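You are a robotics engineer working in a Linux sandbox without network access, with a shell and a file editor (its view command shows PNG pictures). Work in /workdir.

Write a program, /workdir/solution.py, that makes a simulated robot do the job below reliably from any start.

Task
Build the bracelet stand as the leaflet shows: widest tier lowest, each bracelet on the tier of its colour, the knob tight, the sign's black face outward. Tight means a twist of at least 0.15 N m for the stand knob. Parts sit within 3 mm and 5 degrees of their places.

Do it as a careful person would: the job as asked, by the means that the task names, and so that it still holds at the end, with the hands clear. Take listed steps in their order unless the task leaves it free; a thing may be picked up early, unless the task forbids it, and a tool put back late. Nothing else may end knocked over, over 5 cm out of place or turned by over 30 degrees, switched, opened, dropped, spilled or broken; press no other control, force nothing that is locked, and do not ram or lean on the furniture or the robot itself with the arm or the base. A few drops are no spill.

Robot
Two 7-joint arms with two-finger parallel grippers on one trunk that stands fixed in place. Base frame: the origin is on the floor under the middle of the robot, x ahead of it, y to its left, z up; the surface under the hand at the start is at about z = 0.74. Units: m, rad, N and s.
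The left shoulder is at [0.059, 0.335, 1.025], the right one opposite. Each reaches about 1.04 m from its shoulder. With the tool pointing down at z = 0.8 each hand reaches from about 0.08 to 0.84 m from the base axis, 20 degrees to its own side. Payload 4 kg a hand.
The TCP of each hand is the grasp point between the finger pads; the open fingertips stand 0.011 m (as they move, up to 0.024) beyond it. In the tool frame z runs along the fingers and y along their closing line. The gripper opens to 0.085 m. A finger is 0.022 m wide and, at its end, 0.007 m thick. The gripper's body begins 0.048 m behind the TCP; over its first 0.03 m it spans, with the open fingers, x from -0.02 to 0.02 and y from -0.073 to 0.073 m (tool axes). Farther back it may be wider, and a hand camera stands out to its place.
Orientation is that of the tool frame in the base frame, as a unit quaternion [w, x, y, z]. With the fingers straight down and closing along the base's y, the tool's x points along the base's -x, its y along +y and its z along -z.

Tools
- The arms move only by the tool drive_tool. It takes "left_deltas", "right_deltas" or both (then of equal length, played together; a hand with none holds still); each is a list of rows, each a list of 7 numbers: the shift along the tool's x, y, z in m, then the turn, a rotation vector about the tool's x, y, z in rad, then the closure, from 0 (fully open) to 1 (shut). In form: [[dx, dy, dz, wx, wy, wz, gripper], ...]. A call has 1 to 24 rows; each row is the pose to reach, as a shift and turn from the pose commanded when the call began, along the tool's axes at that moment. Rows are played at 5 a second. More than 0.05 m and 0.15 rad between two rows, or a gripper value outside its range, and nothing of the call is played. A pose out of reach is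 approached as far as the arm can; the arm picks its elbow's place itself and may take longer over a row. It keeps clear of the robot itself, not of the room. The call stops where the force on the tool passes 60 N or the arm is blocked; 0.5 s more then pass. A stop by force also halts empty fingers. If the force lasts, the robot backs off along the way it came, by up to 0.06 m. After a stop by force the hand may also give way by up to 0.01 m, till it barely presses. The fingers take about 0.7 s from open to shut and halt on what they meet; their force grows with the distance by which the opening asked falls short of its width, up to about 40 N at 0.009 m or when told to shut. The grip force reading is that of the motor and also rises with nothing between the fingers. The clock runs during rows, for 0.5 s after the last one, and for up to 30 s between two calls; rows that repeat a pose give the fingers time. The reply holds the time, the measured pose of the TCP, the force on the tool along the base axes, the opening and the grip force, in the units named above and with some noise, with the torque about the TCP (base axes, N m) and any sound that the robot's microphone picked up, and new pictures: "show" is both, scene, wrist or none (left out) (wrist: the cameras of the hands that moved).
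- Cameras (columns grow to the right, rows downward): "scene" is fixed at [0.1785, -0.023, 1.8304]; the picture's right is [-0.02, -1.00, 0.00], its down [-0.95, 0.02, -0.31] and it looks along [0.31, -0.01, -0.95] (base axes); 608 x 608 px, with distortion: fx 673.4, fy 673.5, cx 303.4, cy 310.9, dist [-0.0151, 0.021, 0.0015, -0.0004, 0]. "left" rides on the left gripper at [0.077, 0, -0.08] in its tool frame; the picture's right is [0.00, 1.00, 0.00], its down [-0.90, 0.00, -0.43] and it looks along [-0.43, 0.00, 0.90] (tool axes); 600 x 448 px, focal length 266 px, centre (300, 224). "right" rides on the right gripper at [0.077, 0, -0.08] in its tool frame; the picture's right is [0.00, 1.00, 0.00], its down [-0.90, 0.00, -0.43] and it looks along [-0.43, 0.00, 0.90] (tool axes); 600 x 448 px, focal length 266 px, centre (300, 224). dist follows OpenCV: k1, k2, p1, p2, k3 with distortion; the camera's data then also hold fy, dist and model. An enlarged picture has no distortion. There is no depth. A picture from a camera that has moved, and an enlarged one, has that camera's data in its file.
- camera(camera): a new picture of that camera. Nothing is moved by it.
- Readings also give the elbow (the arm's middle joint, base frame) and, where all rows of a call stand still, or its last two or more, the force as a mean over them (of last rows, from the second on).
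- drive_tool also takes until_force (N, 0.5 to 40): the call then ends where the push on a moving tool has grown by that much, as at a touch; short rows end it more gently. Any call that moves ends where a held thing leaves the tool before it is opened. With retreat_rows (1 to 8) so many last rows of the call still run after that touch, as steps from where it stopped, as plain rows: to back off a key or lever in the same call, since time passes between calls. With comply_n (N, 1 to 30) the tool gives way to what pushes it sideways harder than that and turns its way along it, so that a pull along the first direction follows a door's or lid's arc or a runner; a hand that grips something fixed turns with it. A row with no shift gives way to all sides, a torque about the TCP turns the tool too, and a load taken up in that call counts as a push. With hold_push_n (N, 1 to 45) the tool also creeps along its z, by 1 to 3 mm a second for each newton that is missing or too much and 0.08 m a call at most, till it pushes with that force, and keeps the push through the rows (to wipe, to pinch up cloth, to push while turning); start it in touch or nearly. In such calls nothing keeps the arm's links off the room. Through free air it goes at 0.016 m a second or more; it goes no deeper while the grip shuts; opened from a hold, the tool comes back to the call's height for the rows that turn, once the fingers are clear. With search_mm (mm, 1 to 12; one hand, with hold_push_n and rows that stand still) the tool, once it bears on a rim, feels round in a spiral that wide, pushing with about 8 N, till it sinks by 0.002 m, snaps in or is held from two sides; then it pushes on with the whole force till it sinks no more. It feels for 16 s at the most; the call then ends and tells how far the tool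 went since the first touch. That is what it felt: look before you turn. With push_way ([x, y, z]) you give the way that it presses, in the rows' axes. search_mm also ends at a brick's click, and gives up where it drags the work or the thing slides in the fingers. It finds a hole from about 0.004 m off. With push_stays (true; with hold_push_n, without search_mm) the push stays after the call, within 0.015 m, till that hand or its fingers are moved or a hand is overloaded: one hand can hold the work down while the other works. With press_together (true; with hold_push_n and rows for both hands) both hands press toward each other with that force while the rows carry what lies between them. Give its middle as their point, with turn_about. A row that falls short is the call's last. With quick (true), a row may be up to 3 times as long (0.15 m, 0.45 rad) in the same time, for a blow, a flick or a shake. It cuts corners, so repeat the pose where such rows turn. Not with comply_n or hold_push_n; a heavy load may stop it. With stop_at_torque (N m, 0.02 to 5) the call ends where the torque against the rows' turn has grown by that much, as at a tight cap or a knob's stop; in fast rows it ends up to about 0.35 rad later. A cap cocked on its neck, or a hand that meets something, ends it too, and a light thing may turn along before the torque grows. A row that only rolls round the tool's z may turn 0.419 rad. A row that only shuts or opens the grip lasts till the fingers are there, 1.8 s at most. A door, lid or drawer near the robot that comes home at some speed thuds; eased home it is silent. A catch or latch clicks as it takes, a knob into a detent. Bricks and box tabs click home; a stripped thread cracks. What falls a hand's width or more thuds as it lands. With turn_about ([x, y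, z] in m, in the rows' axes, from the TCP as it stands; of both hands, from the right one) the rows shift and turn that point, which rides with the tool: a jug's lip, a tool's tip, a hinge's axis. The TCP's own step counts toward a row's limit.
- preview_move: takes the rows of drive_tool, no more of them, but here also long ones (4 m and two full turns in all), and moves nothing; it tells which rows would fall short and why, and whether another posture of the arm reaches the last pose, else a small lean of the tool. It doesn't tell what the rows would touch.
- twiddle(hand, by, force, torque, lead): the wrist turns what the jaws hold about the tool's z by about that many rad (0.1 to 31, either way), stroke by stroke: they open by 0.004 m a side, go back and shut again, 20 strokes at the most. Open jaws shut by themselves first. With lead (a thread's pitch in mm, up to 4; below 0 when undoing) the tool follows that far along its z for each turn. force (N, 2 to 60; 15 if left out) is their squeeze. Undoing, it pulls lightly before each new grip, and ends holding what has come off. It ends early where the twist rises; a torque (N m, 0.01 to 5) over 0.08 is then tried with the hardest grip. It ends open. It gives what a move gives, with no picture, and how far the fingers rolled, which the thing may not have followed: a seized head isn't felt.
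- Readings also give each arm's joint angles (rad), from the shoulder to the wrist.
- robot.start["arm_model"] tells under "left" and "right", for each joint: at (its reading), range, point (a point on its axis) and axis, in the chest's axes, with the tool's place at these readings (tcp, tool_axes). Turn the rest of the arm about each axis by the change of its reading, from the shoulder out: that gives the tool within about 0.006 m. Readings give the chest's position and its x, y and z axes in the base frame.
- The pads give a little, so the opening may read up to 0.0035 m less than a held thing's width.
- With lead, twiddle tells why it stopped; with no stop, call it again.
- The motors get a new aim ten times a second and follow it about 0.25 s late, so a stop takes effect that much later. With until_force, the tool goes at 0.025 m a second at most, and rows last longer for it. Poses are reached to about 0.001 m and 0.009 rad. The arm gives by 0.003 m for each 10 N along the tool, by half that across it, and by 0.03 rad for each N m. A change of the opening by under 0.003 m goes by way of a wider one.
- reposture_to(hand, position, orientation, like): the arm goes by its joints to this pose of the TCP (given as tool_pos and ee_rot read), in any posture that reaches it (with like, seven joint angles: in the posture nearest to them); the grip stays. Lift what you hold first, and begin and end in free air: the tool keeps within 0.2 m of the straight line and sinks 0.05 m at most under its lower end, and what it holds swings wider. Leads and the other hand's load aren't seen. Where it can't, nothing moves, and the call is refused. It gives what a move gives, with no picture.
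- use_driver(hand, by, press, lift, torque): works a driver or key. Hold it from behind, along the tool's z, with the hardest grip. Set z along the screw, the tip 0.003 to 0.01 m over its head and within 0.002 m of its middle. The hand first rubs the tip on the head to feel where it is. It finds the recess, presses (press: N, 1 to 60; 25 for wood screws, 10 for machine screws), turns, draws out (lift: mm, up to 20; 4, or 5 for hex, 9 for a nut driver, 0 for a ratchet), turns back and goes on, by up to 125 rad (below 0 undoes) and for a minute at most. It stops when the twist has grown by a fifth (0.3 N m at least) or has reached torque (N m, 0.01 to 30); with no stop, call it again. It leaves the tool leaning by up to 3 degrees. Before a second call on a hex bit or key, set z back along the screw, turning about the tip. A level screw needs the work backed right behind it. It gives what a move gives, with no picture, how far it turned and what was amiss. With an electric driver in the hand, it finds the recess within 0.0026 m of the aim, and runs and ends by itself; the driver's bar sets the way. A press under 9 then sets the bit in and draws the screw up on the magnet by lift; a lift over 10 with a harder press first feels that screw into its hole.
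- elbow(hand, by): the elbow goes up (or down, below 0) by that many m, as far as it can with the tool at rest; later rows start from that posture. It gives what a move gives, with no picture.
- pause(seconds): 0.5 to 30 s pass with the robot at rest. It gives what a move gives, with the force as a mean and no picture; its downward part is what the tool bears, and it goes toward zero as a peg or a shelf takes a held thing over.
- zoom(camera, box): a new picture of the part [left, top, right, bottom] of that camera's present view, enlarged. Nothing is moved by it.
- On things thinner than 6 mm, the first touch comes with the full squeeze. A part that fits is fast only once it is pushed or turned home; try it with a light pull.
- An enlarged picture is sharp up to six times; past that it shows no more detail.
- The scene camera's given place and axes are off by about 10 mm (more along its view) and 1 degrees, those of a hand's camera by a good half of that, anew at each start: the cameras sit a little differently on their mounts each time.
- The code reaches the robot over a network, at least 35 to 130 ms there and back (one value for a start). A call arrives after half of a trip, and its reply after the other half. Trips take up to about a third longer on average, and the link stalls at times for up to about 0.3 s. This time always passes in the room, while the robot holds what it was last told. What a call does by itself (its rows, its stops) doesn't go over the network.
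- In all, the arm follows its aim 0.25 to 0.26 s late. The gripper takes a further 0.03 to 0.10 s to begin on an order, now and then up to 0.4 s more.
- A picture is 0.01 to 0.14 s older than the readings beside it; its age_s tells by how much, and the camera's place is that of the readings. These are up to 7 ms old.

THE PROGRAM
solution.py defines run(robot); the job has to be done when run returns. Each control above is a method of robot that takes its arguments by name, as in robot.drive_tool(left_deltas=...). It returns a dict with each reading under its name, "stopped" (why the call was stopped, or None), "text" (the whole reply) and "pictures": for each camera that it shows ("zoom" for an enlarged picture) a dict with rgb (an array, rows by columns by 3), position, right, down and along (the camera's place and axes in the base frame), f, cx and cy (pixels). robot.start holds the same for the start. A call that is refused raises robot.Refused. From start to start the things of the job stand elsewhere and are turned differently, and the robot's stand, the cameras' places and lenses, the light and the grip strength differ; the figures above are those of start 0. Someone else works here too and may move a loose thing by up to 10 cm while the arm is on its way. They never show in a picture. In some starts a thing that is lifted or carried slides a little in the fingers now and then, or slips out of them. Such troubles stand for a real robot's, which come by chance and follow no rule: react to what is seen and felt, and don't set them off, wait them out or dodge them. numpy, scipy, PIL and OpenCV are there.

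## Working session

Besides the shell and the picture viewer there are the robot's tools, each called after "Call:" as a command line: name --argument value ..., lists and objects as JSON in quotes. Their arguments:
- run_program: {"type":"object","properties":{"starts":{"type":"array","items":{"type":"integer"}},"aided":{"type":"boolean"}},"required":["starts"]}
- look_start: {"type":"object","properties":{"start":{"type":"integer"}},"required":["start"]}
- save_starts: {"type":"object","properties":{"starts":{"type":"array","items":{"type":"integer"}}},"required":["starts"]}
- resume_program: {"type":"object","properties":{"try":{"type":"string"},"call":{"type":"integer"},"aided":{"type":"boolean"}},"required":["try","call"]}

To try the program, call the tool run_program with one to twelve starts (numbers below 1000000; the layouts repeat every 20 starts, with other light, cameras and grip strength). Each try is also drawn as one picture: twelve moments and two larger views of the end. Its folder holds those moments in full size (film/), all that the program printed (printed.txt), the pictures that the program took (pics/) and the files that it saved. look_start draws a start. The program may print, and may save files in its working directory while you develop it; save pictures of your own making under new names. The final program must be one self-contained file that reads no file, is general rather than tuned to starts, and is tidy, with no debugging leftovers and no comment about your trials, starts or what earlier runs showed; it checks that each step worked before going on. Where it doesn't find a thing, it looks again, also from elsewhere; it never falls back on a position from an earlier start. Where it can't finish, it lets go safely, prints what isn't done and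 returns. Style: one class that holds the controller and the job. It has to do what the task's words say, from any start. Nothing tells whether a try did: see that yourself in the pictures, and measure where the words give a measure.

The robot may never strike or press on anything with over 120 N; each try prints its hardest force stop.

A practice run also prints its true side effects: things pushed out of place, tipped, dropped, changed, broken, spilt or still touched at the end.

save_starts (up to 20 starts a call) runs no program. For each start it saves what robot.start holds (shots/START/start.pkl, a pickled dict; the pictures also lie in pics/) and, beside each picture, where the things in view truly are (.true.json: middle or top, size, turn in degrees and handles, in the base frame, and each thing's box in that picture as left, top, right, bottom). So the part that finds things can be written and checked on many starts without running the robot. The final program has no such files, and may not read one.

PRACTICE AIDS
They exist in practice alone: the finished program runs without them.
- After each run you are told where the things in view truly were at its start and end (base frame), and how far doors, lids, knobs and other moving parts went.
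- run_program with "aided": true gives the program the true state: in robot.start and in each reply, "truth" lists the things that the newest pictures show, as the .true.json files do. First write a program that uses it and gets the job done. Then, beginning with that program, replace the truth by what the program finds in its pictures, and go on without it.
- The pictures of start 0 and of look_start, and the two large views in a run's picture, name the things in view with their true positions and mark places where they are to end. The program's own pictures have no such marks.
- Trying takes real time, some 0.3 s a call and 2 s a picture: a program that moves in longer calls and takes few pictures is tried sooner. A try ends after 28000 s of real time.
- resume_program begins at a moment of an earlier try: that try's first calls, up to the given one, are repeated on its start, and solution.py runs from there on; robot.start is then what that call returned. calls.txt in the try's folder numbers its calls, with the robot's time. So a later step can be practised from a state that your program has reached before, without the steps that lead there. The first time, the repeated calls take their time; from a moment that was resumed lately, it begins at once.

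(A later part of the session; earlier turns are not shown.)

```bash
cd /workdir && cat src/60_job.py | head -520
```

```text
# ---------------------------------------------------------------- the job

TABLE_MIDDLE = np.array([0.52, -0.03])
FOUND = 0.4                               # the least score of a find that counts
ATTEMPTS = 10
HOVER = 0.045
KNOB_RANGE = 0.4                          # from the base; a brass nut that lies farther off is no part of the stand
KNOB_TORQUE, KNOB_PITCH = 0.25, 1.25      # N m, mm
KNOB_START_TURN = 1.5
PEG_PLAY = 2.25 * DEG                     # how far a tier turns either way on its peg
SIGN_TILT = 8 * DEG
# Where the knob's hole is felt for, round the middle of the stud.
FEELERS = [np.zeros(3)] + [turn(UP * angle * DEG)[0] * radius * MM for first, radius in ((0, 1.5), (30, 2.8))
                           for angle in first + np.array((0, 180, 60, 240, 120, 300))]
# Yaw and tilt in degrees, distance, and the slopes at which a tier is off the camera's axis.
CALIBRATION_VIEWS = ((0, -25, 0.3, 0.6, 0.1), (0, 0, 0.2, -0.6, -0.25), (60, 20, 0.3, -0.6, -0.25),
                     (120, -25, 0.3, -0.6, 0.1), (120, 20, 0.22, 0.6, -0.4), (180, -25, 0.2, 0, -0.1),
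                     (180, 20, 0.25, -0.6, -0.4))


class StandBuilder:
    """The controller of both arms, what is known of the table, and the steps of the job.

    A step that finds something amiss raises RuntimeError, and the part is begun anew.
    """

    def __init__(self, robot):
        self.robot, self.readings = robot, dict(robot.start)
        self.commanded = {hand: self.tool(hand) for hand in HANDS}
        self.opening = dict.fromkeys(HANDS, FULL_OPENING)
        self.mount = {camera: inverse(self.carrier(camera)) @ picture_frame(picture)
                      for camera, picture in robot.start["pictures"].items()}
        self.table_z, self.doubt, self.clutter = 0.74, 0.04, np.zeros((0, 3))
        self.held, self.earlier_views = None, []
        self.overhead = self.mount["scene"][2, 2] < -0.85      # whether the scene camera looks down on the table
        self.failures, self.chance = dict.fromkeys(HANDS, 0), np.random.default_rng(0)
        self.base, self.holder, self.leaflet = make_base(), make_holder(), make_leaflet()
        self.disc, self.knob, self.sign = make_disc(), make_knob(), make_sign()
        self.tiers, self.bracelets = ([make(level) for level in range(5)] for make in (make_tier, make_bracelet))
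        self.steps = [part for pair in zip(self.tiers, self.bracelets) for part in pair]
        self.steps += [self.disc, self.knob, self.sign]
        self.things = [self.leaflet, self.base, *self.tiers, self.holder, self.sign, self.disc, *self.bracelets, self.knob]

    # ------------------------------------------------------------ moving

    def call(self, control, **arguments):
        try:
            reply = getattr(self.robot, control)(**arguments)
        except self.robot.Refused as refusal:
            raise RuntimeError(f"{control} was refused ({refusal})") from refusal
        self.readings.update(reply)
        return reply

    def tool(self, hand):
        w, x, y, z = self.readings[f"{hand}_ee_rot"]
        return pose(self.readings[f"{hand}_tool_pos"], Rotation.from_quat([x, y, z, w]).as_matrix())

    def width(self, hand):
        return self.readings[f"{hand}_grip_width"]

    def above(self, hand, goal):
        return self.tool(hand)[2, 3] - goal[2, 3]

    def play(self, hand, poses, **options):
        """Drives through these poses; gives why the hand stopped short, or None."""
        rows = in_rows([self.commanded[hand], *poses])
        closure, pressing = float(1 - self.opening[hand] / FULL_OPENING), "hold_push_n" in options
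        if pressing:
            options["push_way"] = (-self.tool(hand)[2, :3]).tolist()
        while rows:
            batch = rows[:ROWS_A_CALL]
            deltas = [[*difference(self.commanded[hand], row).tolist(), closure] for row in batch]
            stopped = self.call("drive_tool", **{f"{hand}_deltas": deltas}, **options)["stopped"]
            off = np.linalg.norm(difference(self.tool(hand), batch[-1]).reshape(2, 3), axis=1)
            self.commanded[hand] = self.tool(hand) if stopped or pressing or any(off > (4.5 * MM, 0.04)) else batch[-1]
            if self.held:
                self.follow(hand)
            if stopped:
                return stopped
            rows = in_rows([self.commanded[hand], *rows[ROWS_A_CALL:]])
        return None

    def follow(self, hand):
        """Keeps up the pose of the held part, as long as the fingers have it."""
        if self.width(hand) < 0.95 * self.held.width - 3.5 * MM:
            self.held.part.lost, self.held = True, None
            raise RuntimeError("it slipped out of the fingers")
        self.held.part.pose = self.tool(hand) @ self.held.local

    def move(self, hand, *poses):
        """Drives through free air."""
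        stopped = self.play(hand, poses)
        if stopped or np.abs(difference(self.tool(hand), poses[-1]) * np.repeat((1, 0.2), 3)).max() > 0.02:
            raise RuntimeError(f"the {hand} hand fell short ({stopped})")

    def rise(self, hand, height):
        self.move(hand, shifted(self.commanded[hand], UP * height))

    def creep(self, hand, goal, force, row):
        """Goes to a pose in short rows, or till it touches; tells whether it touched."""
        start = self.commanded[hand]
        steps = np.linspace(0, difference(start, goal), int(apart(start, goal) / row) + 2)[1:]
        return bool(self.play(hand, [nudged(start, step) for step in steps], until_force=force))

    def lower(self, hand, depth, force, row=4 * MM):
        return self.creep(hand, shifted(self.commanded[hand], -UP * depth), force, row)

    def spin(self, hand, centre, angle, row, **options):
        """Turns the tool about the upright through centre."""
        angles = np.linspace(0, angle, int(abs(angle) / row) + 2)[1:]
        start = shifted(self.commanded[hand], -centre)
        return self.play(hand, [upright(centre, a) @ start for a in angles], **options)

    def settle(self, hand, goal, tolerance, point=(0, 0, 0)):
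        """Takes out what the arm's friction leaves between the tool and its goal, as it shows at a point of the tool."""
        for _ in range(8):
            error, off = difference(self.tool(hand), goal), place(goal - self.tool(hand), point)
            if np.hypot(*off[:2]) < tolerance and abs(off[2]) < 2 * MM and np.linalg.norm(error[3:]) < 0.012:
                break
            self.move(hand, *[nudged(self.commanded[hand], error)] * 2)

    def touch_down(self, hand, start, depth, point):
        """Goes exactly to start, and from there down by depth or till it touches; gives how far it sank."""
        self.move(hand, shifted(self.commanded[hand], UP * max(-self.above(hand, start), 0)), start)
        self.settle(hand, start, 0.4 * MM, point)
        self.lower(hand, depth, 3, 1.2 * MM)
        return -self.above(hand, start)

    def grip(self, hand, opening):
        self.opening[hand] = np.clip(opening, 0, FULL_OPENING)
        self.play(hand, [self.commanded[hand]])

    def heights(self, *without):
        clouds = [place(thing.pose, thing.cloud) for thing in self.things if thing.pose is not None and thing not in without]
        heights = height_map(np.vstack([TRUNK_CLOUD, self.clutter, *clouds]))
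        return widened(heights, self.doubt) if self.doubt else heights

    def travel(self, hand, goal):
        """Goes to a pose over whatever stands in the way."""
        body, carried = hand_cloud(self.opening[hand]), []
        if self.held:
            body, carried = np.vstack([body, place(self.held.local, self.held.part.cloud)]), [self.held.part]
        heights = widened(np.maximum(self.heights(*carried), self.table_z + 0.02), 0.027)
        self.move(hand, *route(hand, self.commanded[hand], goal, body, heights))

    def parked(self, hand):
        return apart(self.commanded[hand], rest_pose(hand)) == 0

    def park(self, hand):
        """Goes up, and from there to the posture in which the scene camera sees past the arm."""
        if not self.parked(hand):
            goal, here = rest_pose(hand), self.commanded[hand]
            high = shifted(here, UP * max(goal[2, 3] - here[2, 3], 0))
            if self.play(hand, [high]):       # a part that has just slipped out stops the first move
                self.play(hand, [high])
            rotation = np.roll(Rotation.from_matrix(goal[:3, :3]).as_quat(), 1).tolist()
            try:
                self.call("reposture_to", hand=hand, position=goal[:3, 3].tolist(), orientation=rotation, like=REST_JOINTS)
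            except RuntimeError:
                self.travel(hand, goal)
            self.commanded[hand], self.opening[hand] = goal, FULL_OPENING

    def stand_back(self):
        """Frees the hands and takes them clear of the table."""
        if self.held:
            self.put_down(self.held.hand, self.held.part)
        for hand in HANDS:
            self.park(hand)

    # ------------------------------------------------------------ seeing

    def carrier(self, camera):
        return self.tool(camera) if camera in HANDS else np.eye(4)

    def look(self, camera):
        self.call("pause", seconds=0.5)
        picture = self.call("camera", camera=camera)["pictures"][camera]
        fingers = [(finger_solids(self.width(camera)), self.tool(camera))] if camera in HANDS else []
        return make_view(picture, self.carrier(camera) @ self.mount[camera], fingers)

    def closer(self, hand, view, part):
        """An enlarged picture of a part, from where the hand has just taken this view."""
        spot, size = place(part.pose, part.cloud.mean(0)), np.array(view.rgb.shape[1::-1])
        radius = (1.25 * part.radius + (0.025 if part.lost else 0.008)) * pixels_per_metre(view, spot)
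        half = size / size[1] * np.clip(radius, size[1] / 12, size[1] / 2)
        middle = np.clip(project(view, spot), half, size - half)
        window = np.round([*(middle - half), *(middle + half)]).astype(int).tolist()
        picture = self.call("zoom", camera=hand, box=window)["pictures"]["zoom"]
        return self.past(make_view(picture, view.camera, view.covers), part)

    def past(self, view, target):
        """The view, told of the things that may hide the target."""
        near = [thing for thing in self.things if thing.name != target.name and thing.pose is not None
                and apart(thing.pose, target.pose) < 0.3 and thing.pose[2, 3] + thing.cloud[:, 2].max() > target.pose[2, 3] + 0.012]
        return changed(view, covers=view.covers + [(thing.solids, thing.pose) for thing in near])

    def overlook(self, hand):
        """A view from high over this hand's half of the table, each time from a slightly different place."""
        spot = TABLE_MIDDLE + (-0.03, 0.32 * SIDE[hand] - 0.02) + self.chance.uniform(-0.02, 0.02, 2)
        self.travel(hand, aimed(np.r_[spot, self.table_z], SIDE[hand] * np.pi / 2, -15 * DEG, 0.56))
        view = self.look(hand)
        self.park(hand)
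        return view

    def survey(self):
        """Looks the table over from above, and with the hands' cameras again if something is missing."""
        views = self.scan([self.look("scene")] if self.overhead else [self.overlook(hand) for hand in HANDS])
        if any(thing.pose is None for thing in self.things):
            self.scan([self.overlook(hand) for hand in HANDS])
        return views

    def scan(self, views):
        """Finds the loose things in these views; one that doesn't show keeps its place."""
        tops = [top_view(view, np.r_[TABLE_MIDDLE, self.table_z + 0.012], 0.66, self.table_z) for view in views]
        for thing in self.things:
            if thing.lost:
                continue
            if not thing.mounted:
                self.find_on_table(tops, thing)
            for top in tops:
                hide(top, [(shown.solids, shown.pose) for shown in (self.stand() if thing is self.base else [thing])
                           if shown.pose is not None])
        self.clutter = np.vstack([clutter_of(top) for top in tops])
        return views

    def find_on_table(self, tops, thing):
        """Seeks a thing at and near its last place or, if it has none, wherever it may be."""
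        if thing is self.sign:
            searches = []
            if thing.pose is None and self.holder.pose is not None:
                thing.pose = self.holder.pose @ SIGN_IN_HOLDER
        elif thing.pose is not None:
            searches = [] if thing is self.holder else [(thing.pose, 0.01), (thing.pose, 0.13, 2)]
        elif thing is self.leaflet:
            searches = [(pose((0.72, 0, self.table_z)), 0.3, 0.5)]
        elif thing is self.knob:
            searches = [] if self.base.pose is None else [(pose(self.base.pose[:3, 3]), KNOB_RANGE, 2)]
        else:
            searches = [(pose((*TABLE_MIDDLE, self.table_z)), 0.6, 0.5)]
        for search in searches:
            score, found = highest(find(top, thing, *search) for top in tops)
            if score >= FOUND:
                if thing.pose is None or apart(found, thing.pose) > 5 * MM:
                    self.relocate(thing, found)
                break

    def stand(self):
        return [self.base] + [part for part in self.steps if part.mounted]

    def relocate(self, thing, frame):
        """Gives a thing its pose; what is mounted goes along with the base."""
        for part in self.stand()[1:] if thing is self.base else []:
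            part.pose = frame @ inverse(thing.pose) @ part.pose
        thing.pose = frame

    def search(self, view, part, free):
        """Fits a part in a hand's view, at its supposed pose or where its colours show near that: (pose, share)."""
        top = top_view(view, part.pose[:3, 3] + UP * 0.01, 0.25, self.table_z)
        starts = (find(top, part, part.pose, 0.115, 2)[1], part.pose)
        return max((fit([view], part, start, free, 6 * MM) for start in starts), key=lambda result: result[1])

    def calibration_poses(self, hand, tiers):
        """Tool poses that show one of these tiers from all round; another attempt gets others."""
        sets = np.array([[aimed(tier.pose[:3, 3], first + SIDE[hand] * yaw * DEG, tilt * DEG, *aim)
                          for yaw, tilt, *aim in CALIBRATION_VIEWS] for tier in tiers for first in np.arange(0, 360, 20) * DEG])
        crowd, body = crowding(self.heights()), hand_cloud(FULL_OPENING)
        costs = posture(hand, sets).effort.sum(-1) + self.chance.random(len(sets))
        return sets[cheapest(costs, lambda i: sum(crowd(hand, body, tool) for tool in sets[i]))]

    def calibrate(self, hand):
        """Corrects the pose of a hand's camera from views of the tiers; gives those that it measured."""
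        self.survey()
        tiers = [tier for tier in self.tiers if tier.pose is not None]
        if not tiers:
            raise RuntimeError("no tier shows")
        sightings, felt = [], UP * FELT * MM
        for tool in self.calibration_poses(hand, tiers):
            self.travel(hand, tool)
            wide = self.look(hand)
            for index, tier in enumerate(tiers):
                if in_picture(wide, project(wide, tier.pose[:3, 3]), 0) and apart(wide.camera, tier.pose) < 0.42:
                    found, share = self.search(self.past(wide, tier), tier, freedom(20, 20, 10))
                    if share > 0.55:
                        sightings.append((wide, index, project(wide, found[:3, 3] + felt)))
                        tier.pose = pose((*found[:2, 3], self.table_z))
        self.park(hand)
        guesses = np.array([(*tier.pose[:2, 3], self.table_z) + felt for tier in tiers])
        for _ in range(2):
            seen = {index for _, index, _ in sightings}
            if len(sightings) < len(seen) + 5:
                raise RuntimeError("too few of its views of the tiers agree")
            loose = (0.05, 2 * MM if hand == HANDS[0] else 0.3 * MM)
            step, spots, errors = adjust_camera(sightings, guesses, loose, (4 * MM, 0.6 * DEG))
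            sightings = [sighting for sighting, error in zip(sightings, errors) if error < 2]
        self.mount[hand], self.table_z = nudged(self.mount[hand], step), spots[0, 2] - felt[2]
        return [(tiers[index], spots[index]) for index in seen]

    def calibrate_scene(self, measured):
        """Corrects the scene camera's pose by tiers whose felts' middles are known."""
        self.forget(self.things)
        view = self.look("scene")
        self.scan([view])
        sightings = [(view, index, project(view, tier.pose[:3, 3] + UP * FELT * MM))
                     for index, (tier, _) in enumerate(measured) if tier.pose is not None]
        step = adjust_camera(sightings, np.array([spot for _, spot in measured]), (MM, 0.1 * MM), (0.015, DEG))[0]
        self.mount["scene"] = nudged(self.mount["scene"], step)

    def forget(self, things):
        """Has these things sought anew all over the table; the sign is found by its holder."""
        for thing in things + [self.holder] * (self.sign in things):
            thing.pose, thing.lost = None, False

    def viewpoint(self, hand, part, grasp, taken=()):
        """A tool pose near this grasp with a clear view of the part, unlike those taken; it varies after setbacks."""
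        tools, costs = viewpoints(part)
        arm = posture(hand, tools)
        costs += arm.effort + 0.2 * np.abs(arm.roll - posture(hand, grasp).roll)
        costs += self.failures[hand] * self.chance.random(len(costs))
        costs += sum(4 * ramp(tools[:, :3, :3] @ CAMERA_AXIS @ view.camera[:3, 2], 0.55, 1) for view in taken)
        sight = CAMERA_PLACE + np.outer(np.arange(0, 0.19 if part.lost else 0.13, 0.005), CAMERA_AXIS)
        crowd, body = crowding(self.heights(*[part] * part.lost)), np.vstack([hand_cloud(self.opening[hand]), sight])
        return tools[cheapest(costs, lambda i: crowd(hand, body, tools[i]))]

    def measure(self, hand, part, grasp):
        """Looks at a part from near its grasp, and takes its pose from that."""
        self.travel(hand, self.viewpoint(hand, part, grasp))
        wide = self.look(hand)
        free = freedom(10, 10, 0.3, 0, 6 * (part is self.sign))
        rough, _ = self.search(self.past(wide, part), part, free)
        view = self.closer(hand, wide, changed(part, pose=rough))
        found, share = fit([view], part, rough, free, 4 * MM)
        angle = {"tier": label_turn, "bracelet": knot_turn}.get(part.kind, lambda *_: 0)(view, part, found)
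        if share < part.least_share or angle is None:
            raise RuntimeError("it can't be measured where it was seen")
        part.pose = found @ upright((0, 0, 0), angle)

    def measure_stand(self, hand, view, part):
        """Takes the stand's pose from its base, and from the topmost part that this one goes on."""
        guide = [self.base, *(other for other in (*self.tiers, self.disc) if other.mounted and part is not self.sign)][-1]
        base_view = self.past(view, self.base)
        starts = [nudged(self.base.pose, np.r_[x, y, 0, 0, 0, 0] * MM) for x, y in ((0, 0), (8, 8), (8, -8), (-8, 8), (-8, -8))]
        frame, share = max((fit([base_view], self.base, start, freedom(6, 6, 0.5, 0, 4), 6 * MM) for start in starts),
                           key=lambda result: result[1] - 5 * apart(result[0], self.base.pose))
        if guide is not self.base:
            start = (frame if share > self.base.least_share else self.base.pose) @ guide.seat
            found, share = fit([self.past(view, guide)], guide, start, freedom(6, 6, 0.3), 4 * MM)
            frame = found @ inverse(guide.seat)
        if share < guide.least_share:
            raise RuntimeError("the stand isn't where it was")
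        self.relocate(self.base, frame)

    def measure_held(self, hand, view):
        """Takes the pose of the held part in the hand from the picture; of the knob it shows too little for more than a check."""
        part, tool = self.held.part, self.tool(hand)
        found, share = fit([view], part, part.pose, np.array([6 * MM, MM, 4 * MM, 0.3 * DEG, 4 * DEG, 0]), 5 * MM, tool)
        if share < part.least_share or (part is self.knob and apart(found, part.pose) > 3 * MM):
            raise RuntimeError("it doesn't sit in the fingers as it should")
        if part is not self.knob:
            part.pose, self.held.local = found, inverse(tool) @ found

    # ------------------------------------------------------------ recovering a lost part

    def weighed(self, view, part, reach, cell=CELL):
        """A top view round a lost part, with the evidence for its materials."""
        view = changed(view, covers=[*view.covers, (self.leaflet.solids, self.leaflet.pose)])
        others = [thing for thing in self.things if thing.pose is not None and thing not in (part, self.leaflet)]
        return weigh(top_view(view, place(part.pose, part.middle), reach, self.table_z, cell), part, others)

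    def look_round(self, part):
        """Views of a lost part from three sides, and enlarged ones."""
        hand = min(HANDS, key=lambda hand: self.failures[hand] // 3 - SIDE[hand] * part.pose[1, 3] / 0.2)
        views, zooms = [], []
        for _ in range(3):
            self.travel(hand, self.viewpoint(hand, part, self.commanded[hand], views))
            views.append(self.look(hand))
            zooms.append(self.closer(hand, views[-1], part))
        self.park(hand)
        return views, zooms

    def examine(self, part, overviews):
        """Finds where and how a lost part lies: by the views from above, or else near where it was last."""
        clutter, self.clutter = self.clutter, self.clutter[:0]
        heights, last = np.maximum(self.heights(part, self.leaflet), self.table_z), place(part.pose, part.middle)
        part.pose = centred(part, np.r_[last[:2], heights[map_cells(last)]])
        score, spot = highest(whereabouts(self.weighed(view, part, 0.4), part, heights, earlier)
                              for view, earlier in zip_longest(overviews, self.earlier_views))
        if score < 0.15:
            _, spot = highest(whereabouts(self.weighed(view, part, 0.18), part, heights) for view in self.look_round(part)[0])
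        part.pose, self.clutter = centred(part, spot), clutter[np.linalg.norm(clutter - spot, axis=1) > 0.09]
        views, zooms = self.look_round(part)
        cell = 0.7 * MM if part is self.knob else CELL
        part.pose = pose_of_lost([self.weighed(view, part, 70 * cell, cell) for view in views], zooms, part, self.table_z)
        if self.standing(part):
            part.pose, part.lost = self.levelled(part), False

    def levelled(self, part):
        """A part's pose if it stood upright where it is: on the table or, the sign, in its holder."""
        spot = np.r_[place(part.pose, part.middle)[:2], self.table_z]
        level = upright(spot, yaw_of(part.pose))
        return level @ SIGN_IN_HOLDER if part is self.sign and apart(level, self.holder.pose) < 0.01 else level

    def standing(self, part):
        return np.linalg.norm(place(part.pose - self.levelled(part), part.cloud), axis=1).max() < 6 * MM

    def threaded(self, part):
        return part is self.knob and apart(part.pose, self.base.pose @ part.seat) < part.entry

    def askew(self, part, frame):
        """How far the sign in this pose faces away from the front of the stand; other parts may face any way."""
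        return abs(wrapped(yaw_of(frame) - yaw_of(self.base.pose))) * (part is self.sign)

    def ready(self, part):
        """Whether one grasp can take a part from where it is to its place."""
        return self.threaded(part) or (self.standing(part) and self.askew(part, part.pose) < 65 * DEG)

    # ------------------------------------------------------------ taking a part

    def easiest(self, part, hands, grasps, places, cost_for):
        """The hand, the grasp and the index of the place with which a part is moved most easily.

        cost_for(hand, tools) gives what else the tool poses cost that put it down, by grasp and place.
        """
        takes, puts, costs = part.pose @ grasps, places[None] @ grasps[:, None], []
        bodies = [hand_cloud(room_for(width_of(part, grasp))) for grasp in grasps]
        at_take, at_put = (crowding(self.heights(part), ground_of(part, frame) + (2 * MM if lean_of(frame) > TIPPED else -2 * MM))
                           for frame in (part.pose, places[0]))
        for hand in hands:
            take, lift, put = (posture(hand, tools) for tools in (takes[:, None], shifted(takes[:, None], UP * 0.1), puts))
            rolls = np.abs(take.roll - put.roll) + np.abs(take.roll - posture(hand, self.commanded[hand]).roll)
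            crowded = [[at_take(hand, body, tool) + self.failures[hand] * self.chance.uniform(0.5, 1.5)]
                       for body, tool in zip(bodies, takes)]
            costs.append(np.maximum(take.effort, lift.effort) + put.effort + 0.1 * rolls + crowded + cost_for(hand, puts))
        i, j, k = cheapest(np.array(costs), lambda i, j, k: at_put(hands[i], bodies[j], puts[j, k]))
        return hands[i], grasps[j], k

    def plan(self, part, hands):
        """The best hand, grasp (in the part's frame) and seat (in the base's) for taking a part to the stand."""
        grasps, grasp_costs = grasps_of(part)
        angles = np.arange(0, 360, 15)
        seats = np.array(turned(part.seat, angles))
        seat_costs = np.where(angles % (360 / part.repeats) == 0, 0, 8 if part.kind == "bracelet" else np.inf)

        def cost_for(hand, puts):
            threading = np.maximum(KNOB_START_TURN - posture(hand, puts).roll - 2.5, 0) * (part is self.knob)
            return posture(hand, vantage(part, puts)).effort + 3 * threading + grasp_costs[:, None] + seat_costs

        hand, grasp, seat = self.easiest(part, hands, grasps, self.base.pose @ seats, cost_for)
        return hand, grasp, seats[seat]

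    def rests(self, part):
        """The poses in which a part can be left at a spot with room all round, and what each costs."""
        heights = self.heights(part)
        room, crowd = cv2.distanceTransform(np.uint8(heights == 0), cv2.DIST_L2, 5) * MAP_CELL, crowding(heights)
        spots = np.mgrid[0.3:0.62:0.01, -0.4:0.32:0.01, self.table_z:self.table_z + 1].reshape(3, -1).T
        merit = np.minimum(room[map_cells(spots)], 0.15) - 0.15 * np.linalg.norm(spots - part.pose[:3, 3], axis=1)
        rests = resting_poses(part, spots[np.argmax(merit)], yaw_of(self.base.pose) + np.arange(0, 360, 30) * DEG)
        return rests, np.array([righting_cost(rest, crowd) or 2 * self.askew(part, rest) for rest in rests])

    def plan_turning(self, part, hands):
        """The best hand and grasp for setting a part on the table the right way up and round, or nearer to that."""
        grasps, (rests, rest_costs) = turning_grasps(part), self.rests(part)
        costs = np.array([awkwardness(np.array([part.pose, *rests]) @ grasp, self.table_z) for grasp in grasps])
        return self.easiest(part, hands, grasps, rests, lambda *_: costs[:, :1] + costs[:, 1:] + rest_costs)

    def fetch(self, part, planner):
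        """Grips a part, measuring it first if it stands on the table; gives what the planner found best."""
        hand, grasp, target = planner(part, HANDS)
        if self.standing(part):
            self.measure(hand, part, part.pose @ grasp)
            _, grasp, target = planner(part, [hand])
        self.pick(hand, part, grasp)
        return hand, grasp, target

    def pick(self, hand, part, grasp):
        """Grips a measured part, after a look at whether it is still there."""
        goal, width = part.pose @ grasp, width_of(part, grasp)
        self.opening[hand] = room_for(width)
        self.travel(hand, shifted(goal, UP * HOVER))
        found, share = fit([self.past(self.look(hand), part)], part, part.pose, freedom(5, 5, 0.3), 3 * MM)
        if not part.lost and (share < 0.25 or apart(found, part.pose) > 3.5 * MM):
            raise RuntimeError("it has been moved")
        near = shifted(goal, UP * 0.022)
        touched = self.creep(hand, near, 8, 5 * MM)
        if not touched:
            self.settle(hand, near, np.clip((self.opening[hand] - width) / 8, 0.6 * MM, 1.5 * MM))
            touched = self.lower(hand, self.above(hand, goal), 8)
        if touched and self.above(hand, goal) > 3 * MM:
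            raise RuntimeError("the fingers met something on their way down")
        self.grip(hand, width - 16 * MM)
        if abs(self.width(hand) - width + 1.2 * MM) > (7 if part.kind == "bracelet" else 3) * MM:
            self.let_go(hand, part)
            raise RuntimeError("the fingers didn't close on it")
        local = inverse(self.tool(hand)) @ part.pose
        local[1, 3] = 0
        self.held = Record(hand=hand, part=part, local=local, width=self.width(hand))

    def let_go(self, hand, part):
        self.held = None
        self.grip(hand, room_for(self.width(hand)))
        self.rise(hand, HOVER + part.entry / 2)

    def put_down(self, hand, part):
        """Puts the held part on the table, upright if the hand can do that."""
        (rests, costs), grasp = self.rests(part), inverse(self.held.local)
        goals, crowd, body = rests @ grasp, crowding(self.heights(part)), hand_cloud(room_for(width_of(part, grasp)))
        costs += posture(hand, goals).effort + awkwardness(goals, self.table_z)
        goal = goals[cheapest(costs, lambda i: crowd(hand, body, goals[i]))]
        self.lower(hand, -0.025, 20)
        self.travel(hand, shifted(goal, UP * 0.025))
        self.lower(hand, 0.035, 4, 2.5 * MM)
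        part.pose = part.pose if part.lost else self.levelled(part)
        self.let_go(hand, part)

    # ------------------------------------------------------------ setting a part in its place

    def placing(self, seat):
        """The tool pose that has the held part on this seat."""
        return self.base.pose @ seat @ inverse(self.held.local)

    def set_down(self, hand, part, goal):
```

```bash
cd /workdir && sed -n 520,760p src/60_job.py; cat src/90_dev.py
```

```text
    def set_down(self, hand, part, goal):
        """From over its goal, lowers a held tier, disc or bracelet; tells whether it got there."""
        near = shifted(goal, UP * (6 * MM if part.kind == "bracelet" else part.entry + 3.5 * MM))
        if not self.lower(hand, self.commanded[hand][2, 3] - near[2, 3], 5):
            self.settle(hand, near, 0.8 * MM)
            self.lower(hand, self.above(hand, goal) + 6 * MM, 5, 2.5 * MM)
        if part.kind == "bracelet":
            return self.above(hand, goal) < 5 * MM
        return self.above(hand, goal) < 3 * MM or self.work_in(hand, part, goal)

    def work_in(self, hand, part, goal):
        """Presses on a part that has stopped on its peg or stud, and turns it to and fro till it sinks."""
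        for angle in (7, -14, 7):
            self.spin(hand, part.pose[:3, 3], angle * DEG, DEG, hold_push_n=12, stop_at_torque=0.15)
            if self.above(hand, goal) < part.entry - 4 * MM:
                break
        else:
            self.play(hand, [self.commanded[hand]] * 3, hold_push_n=10, search_mm=4)
        self.lower(hand, part.entry + 5 * MM, 5, 2.5 * MM)
        return self.above(hand, goal) < 3 * MM

    def untwist(self, hand, centre, count):
        """Turns so many tiers from the clockwise end of their play to its middle, the lowest first."""
        for stroke in range(count):
            plays = (2 * (count - stroke) - 1) * (-1) ** stroke
            self.spin(hand, centre, plays * PEG_PLAY, 1.5 * DEG, stop_at_torque=0.12)

    def align(self, hand, tier):
        """Feels for the end of the stack's play, so as to leave this tier and those under it square with the base."""
        count = self.tiers.index(tier) + 1
        self.spin(hand, tier.pose[:3, 3], -(2 * count + 1) * PEG_PLAY, 0.7 * DEG, stop_at_torque=0.1)
        self.untwist(hand, tier.pose[:3, 3], count)

    def start_thread(self, hand, goal):
        """Feels for where the knob sinks deeper than with its rim on the stud, and gives it a first turn there."""
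        over, hole = shifted(goal, UP * (self.knob.entry + 3.5 * MM)), self.held.local[:3, 3]
        on_rim = self.touch_down(hand, shifted(over, over[:3, 1] * 5.5 * MM), 0.012, hole)
        if not any(self.touch_down(hand, shifted(over, off), 0.012, hole) > on_rim + 1.7 * MM for off in FEELERS):
            return False
        self.held = None
        self.spin(hand, self.knob.pose[:3, 3], -KNOB_START_TURN, 0.115, hold_push_n=6)
        self.lower(hand, 4 * MM, 3, 2 * MM)
        return True

    def square_up(self, hand):
        """Stands the sign on the base in front of the slot and grips it anew, so that it is level at a known height."""
        spot = pose(np.array([SLOT_X - 10, 0, BASE_TOP]) * MM)
        held, goal = self.held, self.placing(spot)
        self.move(hand, shifted(goal, UP * 0.035))
        self.lower(hand, 0.045, 3, 2 * MM)
        self.held = None
        self.grip(hand, 11 * MM)
        self.move(hand, shifted(self.commanded[hand], -UP * self.above(hand, goal)))
        self.grip(hand, 0)
        standing = self.tool(hand) @ held.local
        level = upright((*standing[:2, 3], (self.base.pose @ spot)[2, 3]), yaw_of(standing))
        self.held = changed(held, local=inverse(self.tool(hand)) @ level)

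    def slot_in(self, hand, goal, depth):
        """Dips the sign's near corner into a slot, draws it to the slot's end, and levels the sign as it goes down."""
        home = goal @ self.held.local
        outward = home[:3, 1] * np.sign((goal - home)[:3, 3] @ home[:3, 1])
        corner = home[:3, 3] + outward * SIGN_SIZE[1] * MM / 2
        tilted = pose(corner, turn(np.cross(UP, outward) * SIGN_TILT)) @ shifted(goal, -corner)
        starts = [shifted(tilted, UP * (depth + 4 * MM) + (across * home[:3, 0] - inward * outward) * MM)
                  for inward in (7, 16) for across in (0, 0.5, -0.5, 1, -1, 1.5, -1.5)]
        if not any(self.touch_down(hand, start, 9 * MM, place(inverse(goal), corner)) > 6.5 * MM for start in starts):
            return False
        self.creep(hand, shifted(self.commanded[hand], outward * 0.021), 4, 0.6 * MM)
        off = (self.tool(hand) - tilted)[:3, 3] * (1, 1, 0) + outward * 0.8 * MM
        self.creep(hand, shifted(goal, off - UP * 2 * MM), 5, 1.2 * MM)
        return self.above(hand, goal) < 2 * MM

    def insert(self, hand, part, seat):
        """Brings the held part to its seat, measuring both just before; the knob only onto its thread."""
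        for _ in range(4):
            self.lower(hand, -0.025, 20)
            self.travel(hand, vantage(part, self.placing(seat)))
            view = self.look(hand)
            if part is self.sign:
                self.measure_stand(hand, view, part)
                self.square_up(hand)
                self.measure_stand(hand, self.look(hand), part)
                self.rise(hand, 6 * MM)
                done = self.slot_in(hand, self.placing(seat), part.entry)
            else:
                self.measure_held(hand, view)
                self.measure_stand(hand, view, part)
                goal = self.placing(seat)
                self.move(hand, shifted(goal, UP * (part.entry + 0.018)))
                done = self.start_thread(hand, goal) if part is self.knob else self.set_down(hand, part, goal)
            if done:
                return
            self.rise(hand, part.entry)
        raise RuntimeError("it won't go into its place")

    def tighten(self, hand):
        """Screws the knob down and takes out the twist that this leaves between the tiers; tells whether it is tight."""
        self.held, self.knob.pose = None, self.base.pose @ self.knob.seat
        self.grip(hand, self.knob.width + 12 * MM)
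        pads = self.knob.pose[:3, 3] + UP * 17 * MM
        self.settle(hand, grasp_at(pads, attitude(tool_yaw(self.tool(hand))), self.knob.width), 0.8 * MM)
        for _ in range(5):
            stopped = self.call("twiddle", hand=hand, by=31, lead=KNOB_PITCH, torque=KNOB_TORQUE)["stopped"]
            self.commanded[hand] = self.tool(hand)
            if stopped:
                break
        if "twist" not in (stopped or ""):
            return False
        self.grip(hand, self.knob.width - 6 * MM)
        self.untwist(hand, self.tool(hand)[:3, 3], len(self.tiers))
        return True

    def inspect(self, hand, part, seat, grasp):
        """Measures a part that has been let go; gives how far it is off its seat, as a share of what is allowed."""
        if part is self.sign:
            part.pose = self.base.pose @ seat
        if part.kind in ("bracelet", "sign"):
            self.travel(hand, self.viewpoint(hand, part, part.pose @ grasp))
        elif part is not self.knob:
            self.travel(hand, vantage(part, part.pose @ grasp))
        view = self.look(hand)
        if part is self.sign:
            self.measure_stand(hand, view, part)
            part.pose = self.base.pose @ seat
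        view = self.past(view, part) if part.kind in ("tier", "disc") else self.closer(hand, view, part)
        free = {"sign": (0.5, 1, 6, 3), "knob": (1.5, 1.5, 5), "bracelet": (5, 5, 1, 1)}.get(part.kind, (5, 5, 5, 3))
        found, share = fit([view], part, part.pose, freedom(*free), 5 * MM)
        if share < part.least_share:
            raise RuntimeError("it doesn't show in its place")
        angle = knot_turn(view, part, found, 30 * DEG) if part.kind == "bracelet" else None
        part.pose = found @ upright((0, 0, 0), angle or 0)
        off = difference(self.base.pose @ seat, part.pose)
        return max(np.hypot(*off[:2]) / (3 * MM), abs(off[2]) / (3.5 * MM), 0 if angle is None else abs(off[5]) / (5 * DEG))

    def correct(self, hand, bracelet, seat, grasp):
        """Sets a bracelet that lies a little off its seat right."""
        self.pick(hand, bracelet, grasp)
        self.move(hand, shifted(self.tool(hand), UP * 8 * MM), shifted(self.placing(seat), UP * 8 * MM))
        self.set_down(hand, bracelet, self.placing(seat))
        self.let_go(hand, bracelet)

    def handle(self, part):
        """Takes a part to its place, and checks that it sits there."""
        hand, grasp, seat = self.fetch(part, self.plan)
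        if not self.threaded(part):
            self.insert(hand, part, seat)
        if part.kind == "tier":
            self.align(hand, part)
        loose = part is self.knob and not self.tighten(hand)
        self.let_go(hand, part)
        off = self.inspect(hand, part, seat, grasp)
        for _ in range(3):
            if part.kind == "bracelet" and off > 0.7:
                self.correct(hand, part, seat, grasp)
                off = self.inspect(hand, part, seat, grasp)
        if loose or off > 1:
            raise RuntimeError("it isn't tight" if loose else "it sits off its place")
        part.mounted, part.lost = True, False
        self.base.dots = masked(self.base.dots, place(seat, part.dots.points))

    def locate(self, part):
        """Looks the table over, and makes sure of where a part is."""
        overviews = self.survey()
        for thing in (self.leaflet, self.base, self.holder):
            if thing.pose is None:
                raise RuntimeError(f"the {thing.name} is nowhere to be seen")
        if part.pose is None:
            part.pose, part.lost = self.base.pose @ part.seat, True
        if part.lost:
            self.examine(part, overviews)
        else:
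            self.earlier_views = overviews

    def stage(self, part):
        """Finds a part and, if need be, sets it on the table so that it is ready to be taken to the stand."""
        for _ in range(5):
            self.locate(part)
            if self.ready(part):
                return
            self.fetch(part, self.plan_turning)
            self.stand_back()
        raise RuntimeError("it won't stand the right way")

    def mount_part(self, part):
        """One attempt at a part. After a second setback it counts as lost; after every fourth it is sought afresh."""
        try:
            self.stage(part)
            self.handle(part)
        except RuntimeError:
            part.setbacks += 1
            for hand in HANDS:
                self.failures[hand] += not self.parked(hand)
            if not self.held and part.setbacks % 4 == 0:
                self.forget([part])
            elif not self.held and part.pose is not None:
                part.lost |= part.setbacks > 1
            raise
        self.failures = dict.fromkeys(HANDS, 0)

    def retried(self, name, step, *arguments):
        for _ in range(ATTEMPTS):
            try:
                self.stand_back()
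                return step(*arguments)
            except RuntimeError as trouble:
                print(f"{name}: {trouble}")
        raise RuntimeError(f"gave up on the {name}")

    def prepare(self):
        measured = [tier for hand in HANDS for tier in self.retried(f"{hand} camera", self.calibrate, hand)]
        if self.overhead:
            self.calibrate_scene(measured)
        self.doubt = 0
        self.forget(self.things)

    def build(self):
        try:
            self.prepare()
            for part in self.steps:
                self.retried(part.name, self.mount_part, part)
            print("The stand is built.")
        except RuntimeError as trouble:
            print(f"Stopped: {trouble}. Not done:", ", ".join(part.name for part in self.steps if not part.mounted))
        with suppress(RuntimeError):
            self.stand_back()


def run(robot):
    StandBuilder(robot).build()


# ================================================================ development hooks
import pickle, time, functools, os, traceback
DEV = Record(truth={}, calls=0, log=[], fits=[], builder=None, depth=0, pic=0)
TN = lambda p: {'base': 'stand base', 'knob': 'stand knob', 'sign': 'size sign', 'sign holder': 'size sign', 'leaflet': 'bracelet stand leaflet'}.get(p.name, p.name.replace(' bracelet', ' sample bracelet'))
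def truepose(p):
    t = DEV.truth.get(TN(p))
    if t is None: return None
    y = np.radians(t['yaw']); c = np.array([*t['centre'][:2], t['foot_top_z'][0]])
    if p.kind in ('base', 'sign', 'holder', 'leaflet'): y += np.pi / 2
    T = upright(c, y)
    off = {'base': (0.019, 0, 0), 'bracelet': (-0.0022, 0, 0.002), 'leaflet': (-0.0965, 0, 0), 'holder': (0, 0, -0.004)}.get(p.kind, (0, 0, 0))
    return T @ pose(off)
def r1(v, k=1): return '[' + ' '.join('%.*f' % (k, x) for x in np.ravel(v)) + ']'
def err(p, frame):
    T = truepose(p)
    if T is None or frame is None: return ''
    return 'err%s yaw%+.1f tilt %.0f/%s' % (r1((frame - T)[:3, 3] * 1e3), np.degrees(wrapped(yaw_of(frame) - yaw_of(T), 2 * np.pi / p.repeats)), np.degrees(lean_of(frame)), DEV.truth[TN(p)]['tilt'])
def say(*a):
    with open('dev.txt', 'a') as f: print('%4d %6.1f' % (DEV.calls, DEV.builder.readings.get('clock', 0)), *a, file=f)
def take_truth(r):
    t = r.get('truth') or []
    for x in (t if isinstance(t, list) else t.get('things', [])): DEV.truth[x['name']] = x
_call = StandBuilder.call
def call(self, control, **a):
    t0 = time.time()
    try: r = _call(self, control, **a)
    except RuntimeError as e: say('REFUSED', e); raise
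    DEV.calls += 1; take_truth(r)
    if r.get('pictures'): DEV.pic = DEV.calls
    DEV.log.append(dict(n=DEV.calls, control=control, args=a, real=time.time() - t0, reply={k: v for k, v in r.items() if k != 'pictures'}))
    more = extra(r)
    if control not in ('camera', 'zoom') and more and not ('changed by as much' in more and '|' not in more): say('  ', control, 'says:', more[:300])
    return r
StandBuilder.call = call
_make_view = make_view
def make_view(*a, **k):
    v = _make_view(*a, **k); v.n = DEV.pic; return v
_fit = fit
def fit(views, part, start, free, reach, pivot=None):
    found, share = _fit(views, part, start, free, reach, pivot); view = views[0]
    say('   fit', part.name, 'pic', view.n, 'share %.2f' % share, 'moved', r1((found - start)[:3, 3] * 1e3), err(part, found))
    DEV.fits.append(dict(n=view.n, part=part.name, view={k: v for k, v in vars(view).items() if k not in ('rgb', 'channels')}, start=start, free=free, reach=reach, pivot=pivot, found=found, share=share, truth=truepose(part), t=DEV.truth.get(TN(part))))
    return found, share
_adjust = adjust_camera
def adjust_camera(sightings, spots, loose, spread):
    step, moved, errors = _adjust(sightings, spots, loose, spread)
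    say('   adjust', r1(step[:3] * 1e3, 2), r1(np.degrees(step[3:]), 2), 'z %.4f' % moved[0, 2], 'px', r1(errors, 2))
    return step, moved, errors
def traced(name, after=None):
    inner = getattr(StandBuilder, name)
    def outer(self, *a, **k):
        try: r = inner(self, *a, **k)
        except RuntimeError as e:
            if not getattr(e, 'said', 0): say('!!', name, e); e.said = 1
            raise
        if after: say(name, after(self, r, *a))
        return r
    setattr(StandBuilder, name, outer)
def state(s, h): return '%s %s w%.1f F%s' % (h, r1(s.tool(h)[:3, 3] * 1e3), s.width(h) * 1e3, r1(s.readings[h + '_force']))
def surveyed(s, r, *a):
    bad = [(t.name, None if t.pose is None else int(apart(t.pose, truepose(t)) * 1e3)) for t in s.things if t.pose is None or (truepose(t) is not None and t.kind != 'leaflet' and apart(t.pose, truepose(t)) > 0.006)]
    return 'off: %s clutter %d' % (bad, len(s.clutter))
traced('scan', surveyed)
traced('plan', lambda s, r, p, hands: '%s: %s yaw %.0f lean %.0f seat %.0f' % (p.name, r[0], np.degrees(tool_yaw(p.pose @ r[1])), 180 - np.degrees(lean_of(r[1])), np.degrees(yaw_of(r[2]))))
traced('plan_turning', lambda s, r, p, hands: '%s: %s yaw %.0f lean %.0f width %.0f -> rest %d' % (p.name, r[0], np.degrees(tool_yaw(p.pose @ r[1])), 180 - np.degrees(lean_of(p.pose @ r[1])), width_of(p, r[1]) * 1e3, r[2]))
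def examined(s, r, p, v):
    t = DEV.truth.get(TN(p))
    return '%s lost %s at %s lean %.0f' % (p.name, p.lost, r1(place(p.pose, p.middle) * 1e3, 0), np.degrees(lean_of(p.pose))) + (' TRUE err %s tilt %s' % (r1((place(p.pose, p.middle) - t['centre']) * 1e3), t['tilt']) if t else '')
traced('examine', examined)
traced('put_down', lambda s, r, h, p: '%s at %s lean %.0f tool lean %.0f' % (p.name, r1(place(p.pose, p.middle) * 1e3, 0), np.degrees(lean_of(p.pose)), 180 - np.degrees(lean_of(s.tool(h)))))
_where = whereabouts
def whereabouts(*a):
    r = _where(*a); say('   whereabouts %.2f %s' % (r[0], r1(r[1] * 1e3, 0))); return r
traced('align', lambda s, r, h, p: ' '.join('%.0f' % np.degrees(wrapped(yaw_of(truepose(t)) - yaw_of(truepose(s.base)), np.pi / 2)) for t in s.tiers[:s.tiers.index(p) + 1]) if DEV.truth else '')
traced('measure', lambda s, r, h, p, g: p.name + ' ' + err(p, p.pose))
traced('settle', lambda s, r, h, g, tol, pt=(0, 0, 0): 'left %s %.2f deg' % (r1(place(s.tool(h) - g, pt) * 1e3), np.degrees(np.linalg.norm(difference(s.tool(h), g)[3:]))))
traced('touch_down', lambda s, r, h, g, d, pt: 'sank %.1f off %s' % (r * 1e3, r1(place(s.tool(h) - g, pt)[:2] * 1e3)))
traced('slot_in', lambda s, r, h, g, d: '%s off %s' % (r, r1((s.tool(h) - g)[:3, 3] * 1e3)))
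traced('creep', lambda s, r, h, *a: '%s %s' % (r, state(s, h)))
traced('grip', lambda s, r, h, o: state(s, h) + ' gf %.0f' % s.readings[h + '_gripper_force'])
traced('measure_held', lambda s, r, h, v: 'local %s lean %.1f' % (r1(s.held.local[:3, 3] * 1e3), np.degrees(lean_of(s.held.part.pose))))
for name in ('set_down', 'work_in'): traced(name, lambda s, r, h, p, g: '%s off %s' % (r, r1((s.tool(h) - g)[:3, 3] * 1e3)))
traced('start_thread', lambda s, r, h, g: '%s off %s' % (r, r1((s.tool(h) - g)[:3, 3] * 1e3)))
def inspected(s, r, h, p, seat, g):
    T, B = truepose(p), truepose(s.base); o = difference(s.base.pose @ seat, p.pose)
    seen = '== %s %s %.2f seen %s %s' % (p.name, r < 0.7, r, r1(o[:3] * 1e3), r1(np.degrees(o[3:])))
    if T is None or B is None: return seen
    d = inverse(B @ seat) @ T
    return '%s TRUE off seat %s yaw %.0f tilt %s; base %s' % (seen, r1(d[:3, 3] * 1e3), np.degrees(wrapped(yaw_of(d), 2 * np.pi / p.repeats)), DEV.truth[TN(p)]['tilt'], r1(B[:2, 3] * 1e3, 0))
traced('inspect', inspected)
for name in ('play', 'insert', 'tighten', 'measure_stand', 'move', 'pick', 'calibrate', 'mount_part', 'travel', 'stage', 'handle', 'fetch'): traced(name)
_mount = StandBuilder.mount_part
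def mount_part(self, part):
    if part.mounted: return
    pickle.dump(dict(calls=DEV.calls, vars={k: v for k, v in vars(self).items() if k != 'robot'}, start=self.robot.start), open('state_%d.pkl' % DEV.calls, 'wb')) if DEV_STATES else None
    say('==== begin', part.name, 'cpu %.0f real %.0f' % (time.process_time(), time.time() - DEV.t0))
    return _mount(self, part)
StandBuilder.mount_part = mount_part
class Proxy:
    def __init__(s, robot, start): s._r, s.start = robot, start
    def __getattr__(s, k): return getattr(s._r, k)
def restore(robot, path):
    S = pickle.load(open(path, 'rb')); b = StandBuilder(Proxy(robot, S['start'])); V = S['vars']
    for k in ('commanded', 'opening', 'mount', 'table_z', 'doubt', 'clutter', 'readings'): setattr(b, k, V[k])
    old = {t.name: t for t in V['things']}
    for t in b.things:
        if t.name in old: t.pose, t.mounted = old[t.name].pose, old[t.name].mounted
    for t in b.steps:
        if t.mounted: b.base.dots = masked(b.base.dots, place(t.seat, t.dots.points))
    DEV.calls = S['calls']; b.prepare = lambda: None
    return b
def truth_now(b, *parts):
    b.call('camera', camera='scene')
    say('   truth', *['%s %s yaw %s tilt %s;' % (p.name, DEV.truth[TN(p)]['centre'], DEV.truth[TN(p)]['yaw'], DEV.truth[TN(p)]['tilt']) for p in parts])
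def extra(r): return ' | '.join(l for l in r['text'].split('\n') if not l.startswith(('left_', 'right_', 'chest', 'clock', 'left joints', 'right joints')))
def run(robot):
    global ATTEMPTS
    DEV.t0 = time.time(); b = DEV.builder = restore(robot, DEV_RESUME) if DEV_RESUME else StandBuilder(robot); take_truth(robot.start)
    ATTEMPTS = DEV_ATTEMPTS or ATTEMPTS
    try: experiment(b)
    except Exception: traceback.print_exc()
    finally:
        say('end cpu %.0f real %.0f' % (time.process_time(), time.time() - DEV.t0))
        pickle.dump(dict(log=DEV.log, fits=DEV.fits), open('log.pkl', 'wb'))
def experiment(b): b.build()
DEV_ATTEMPTS, DEV_STATES, DEV_RESUME = 7, True, None
```

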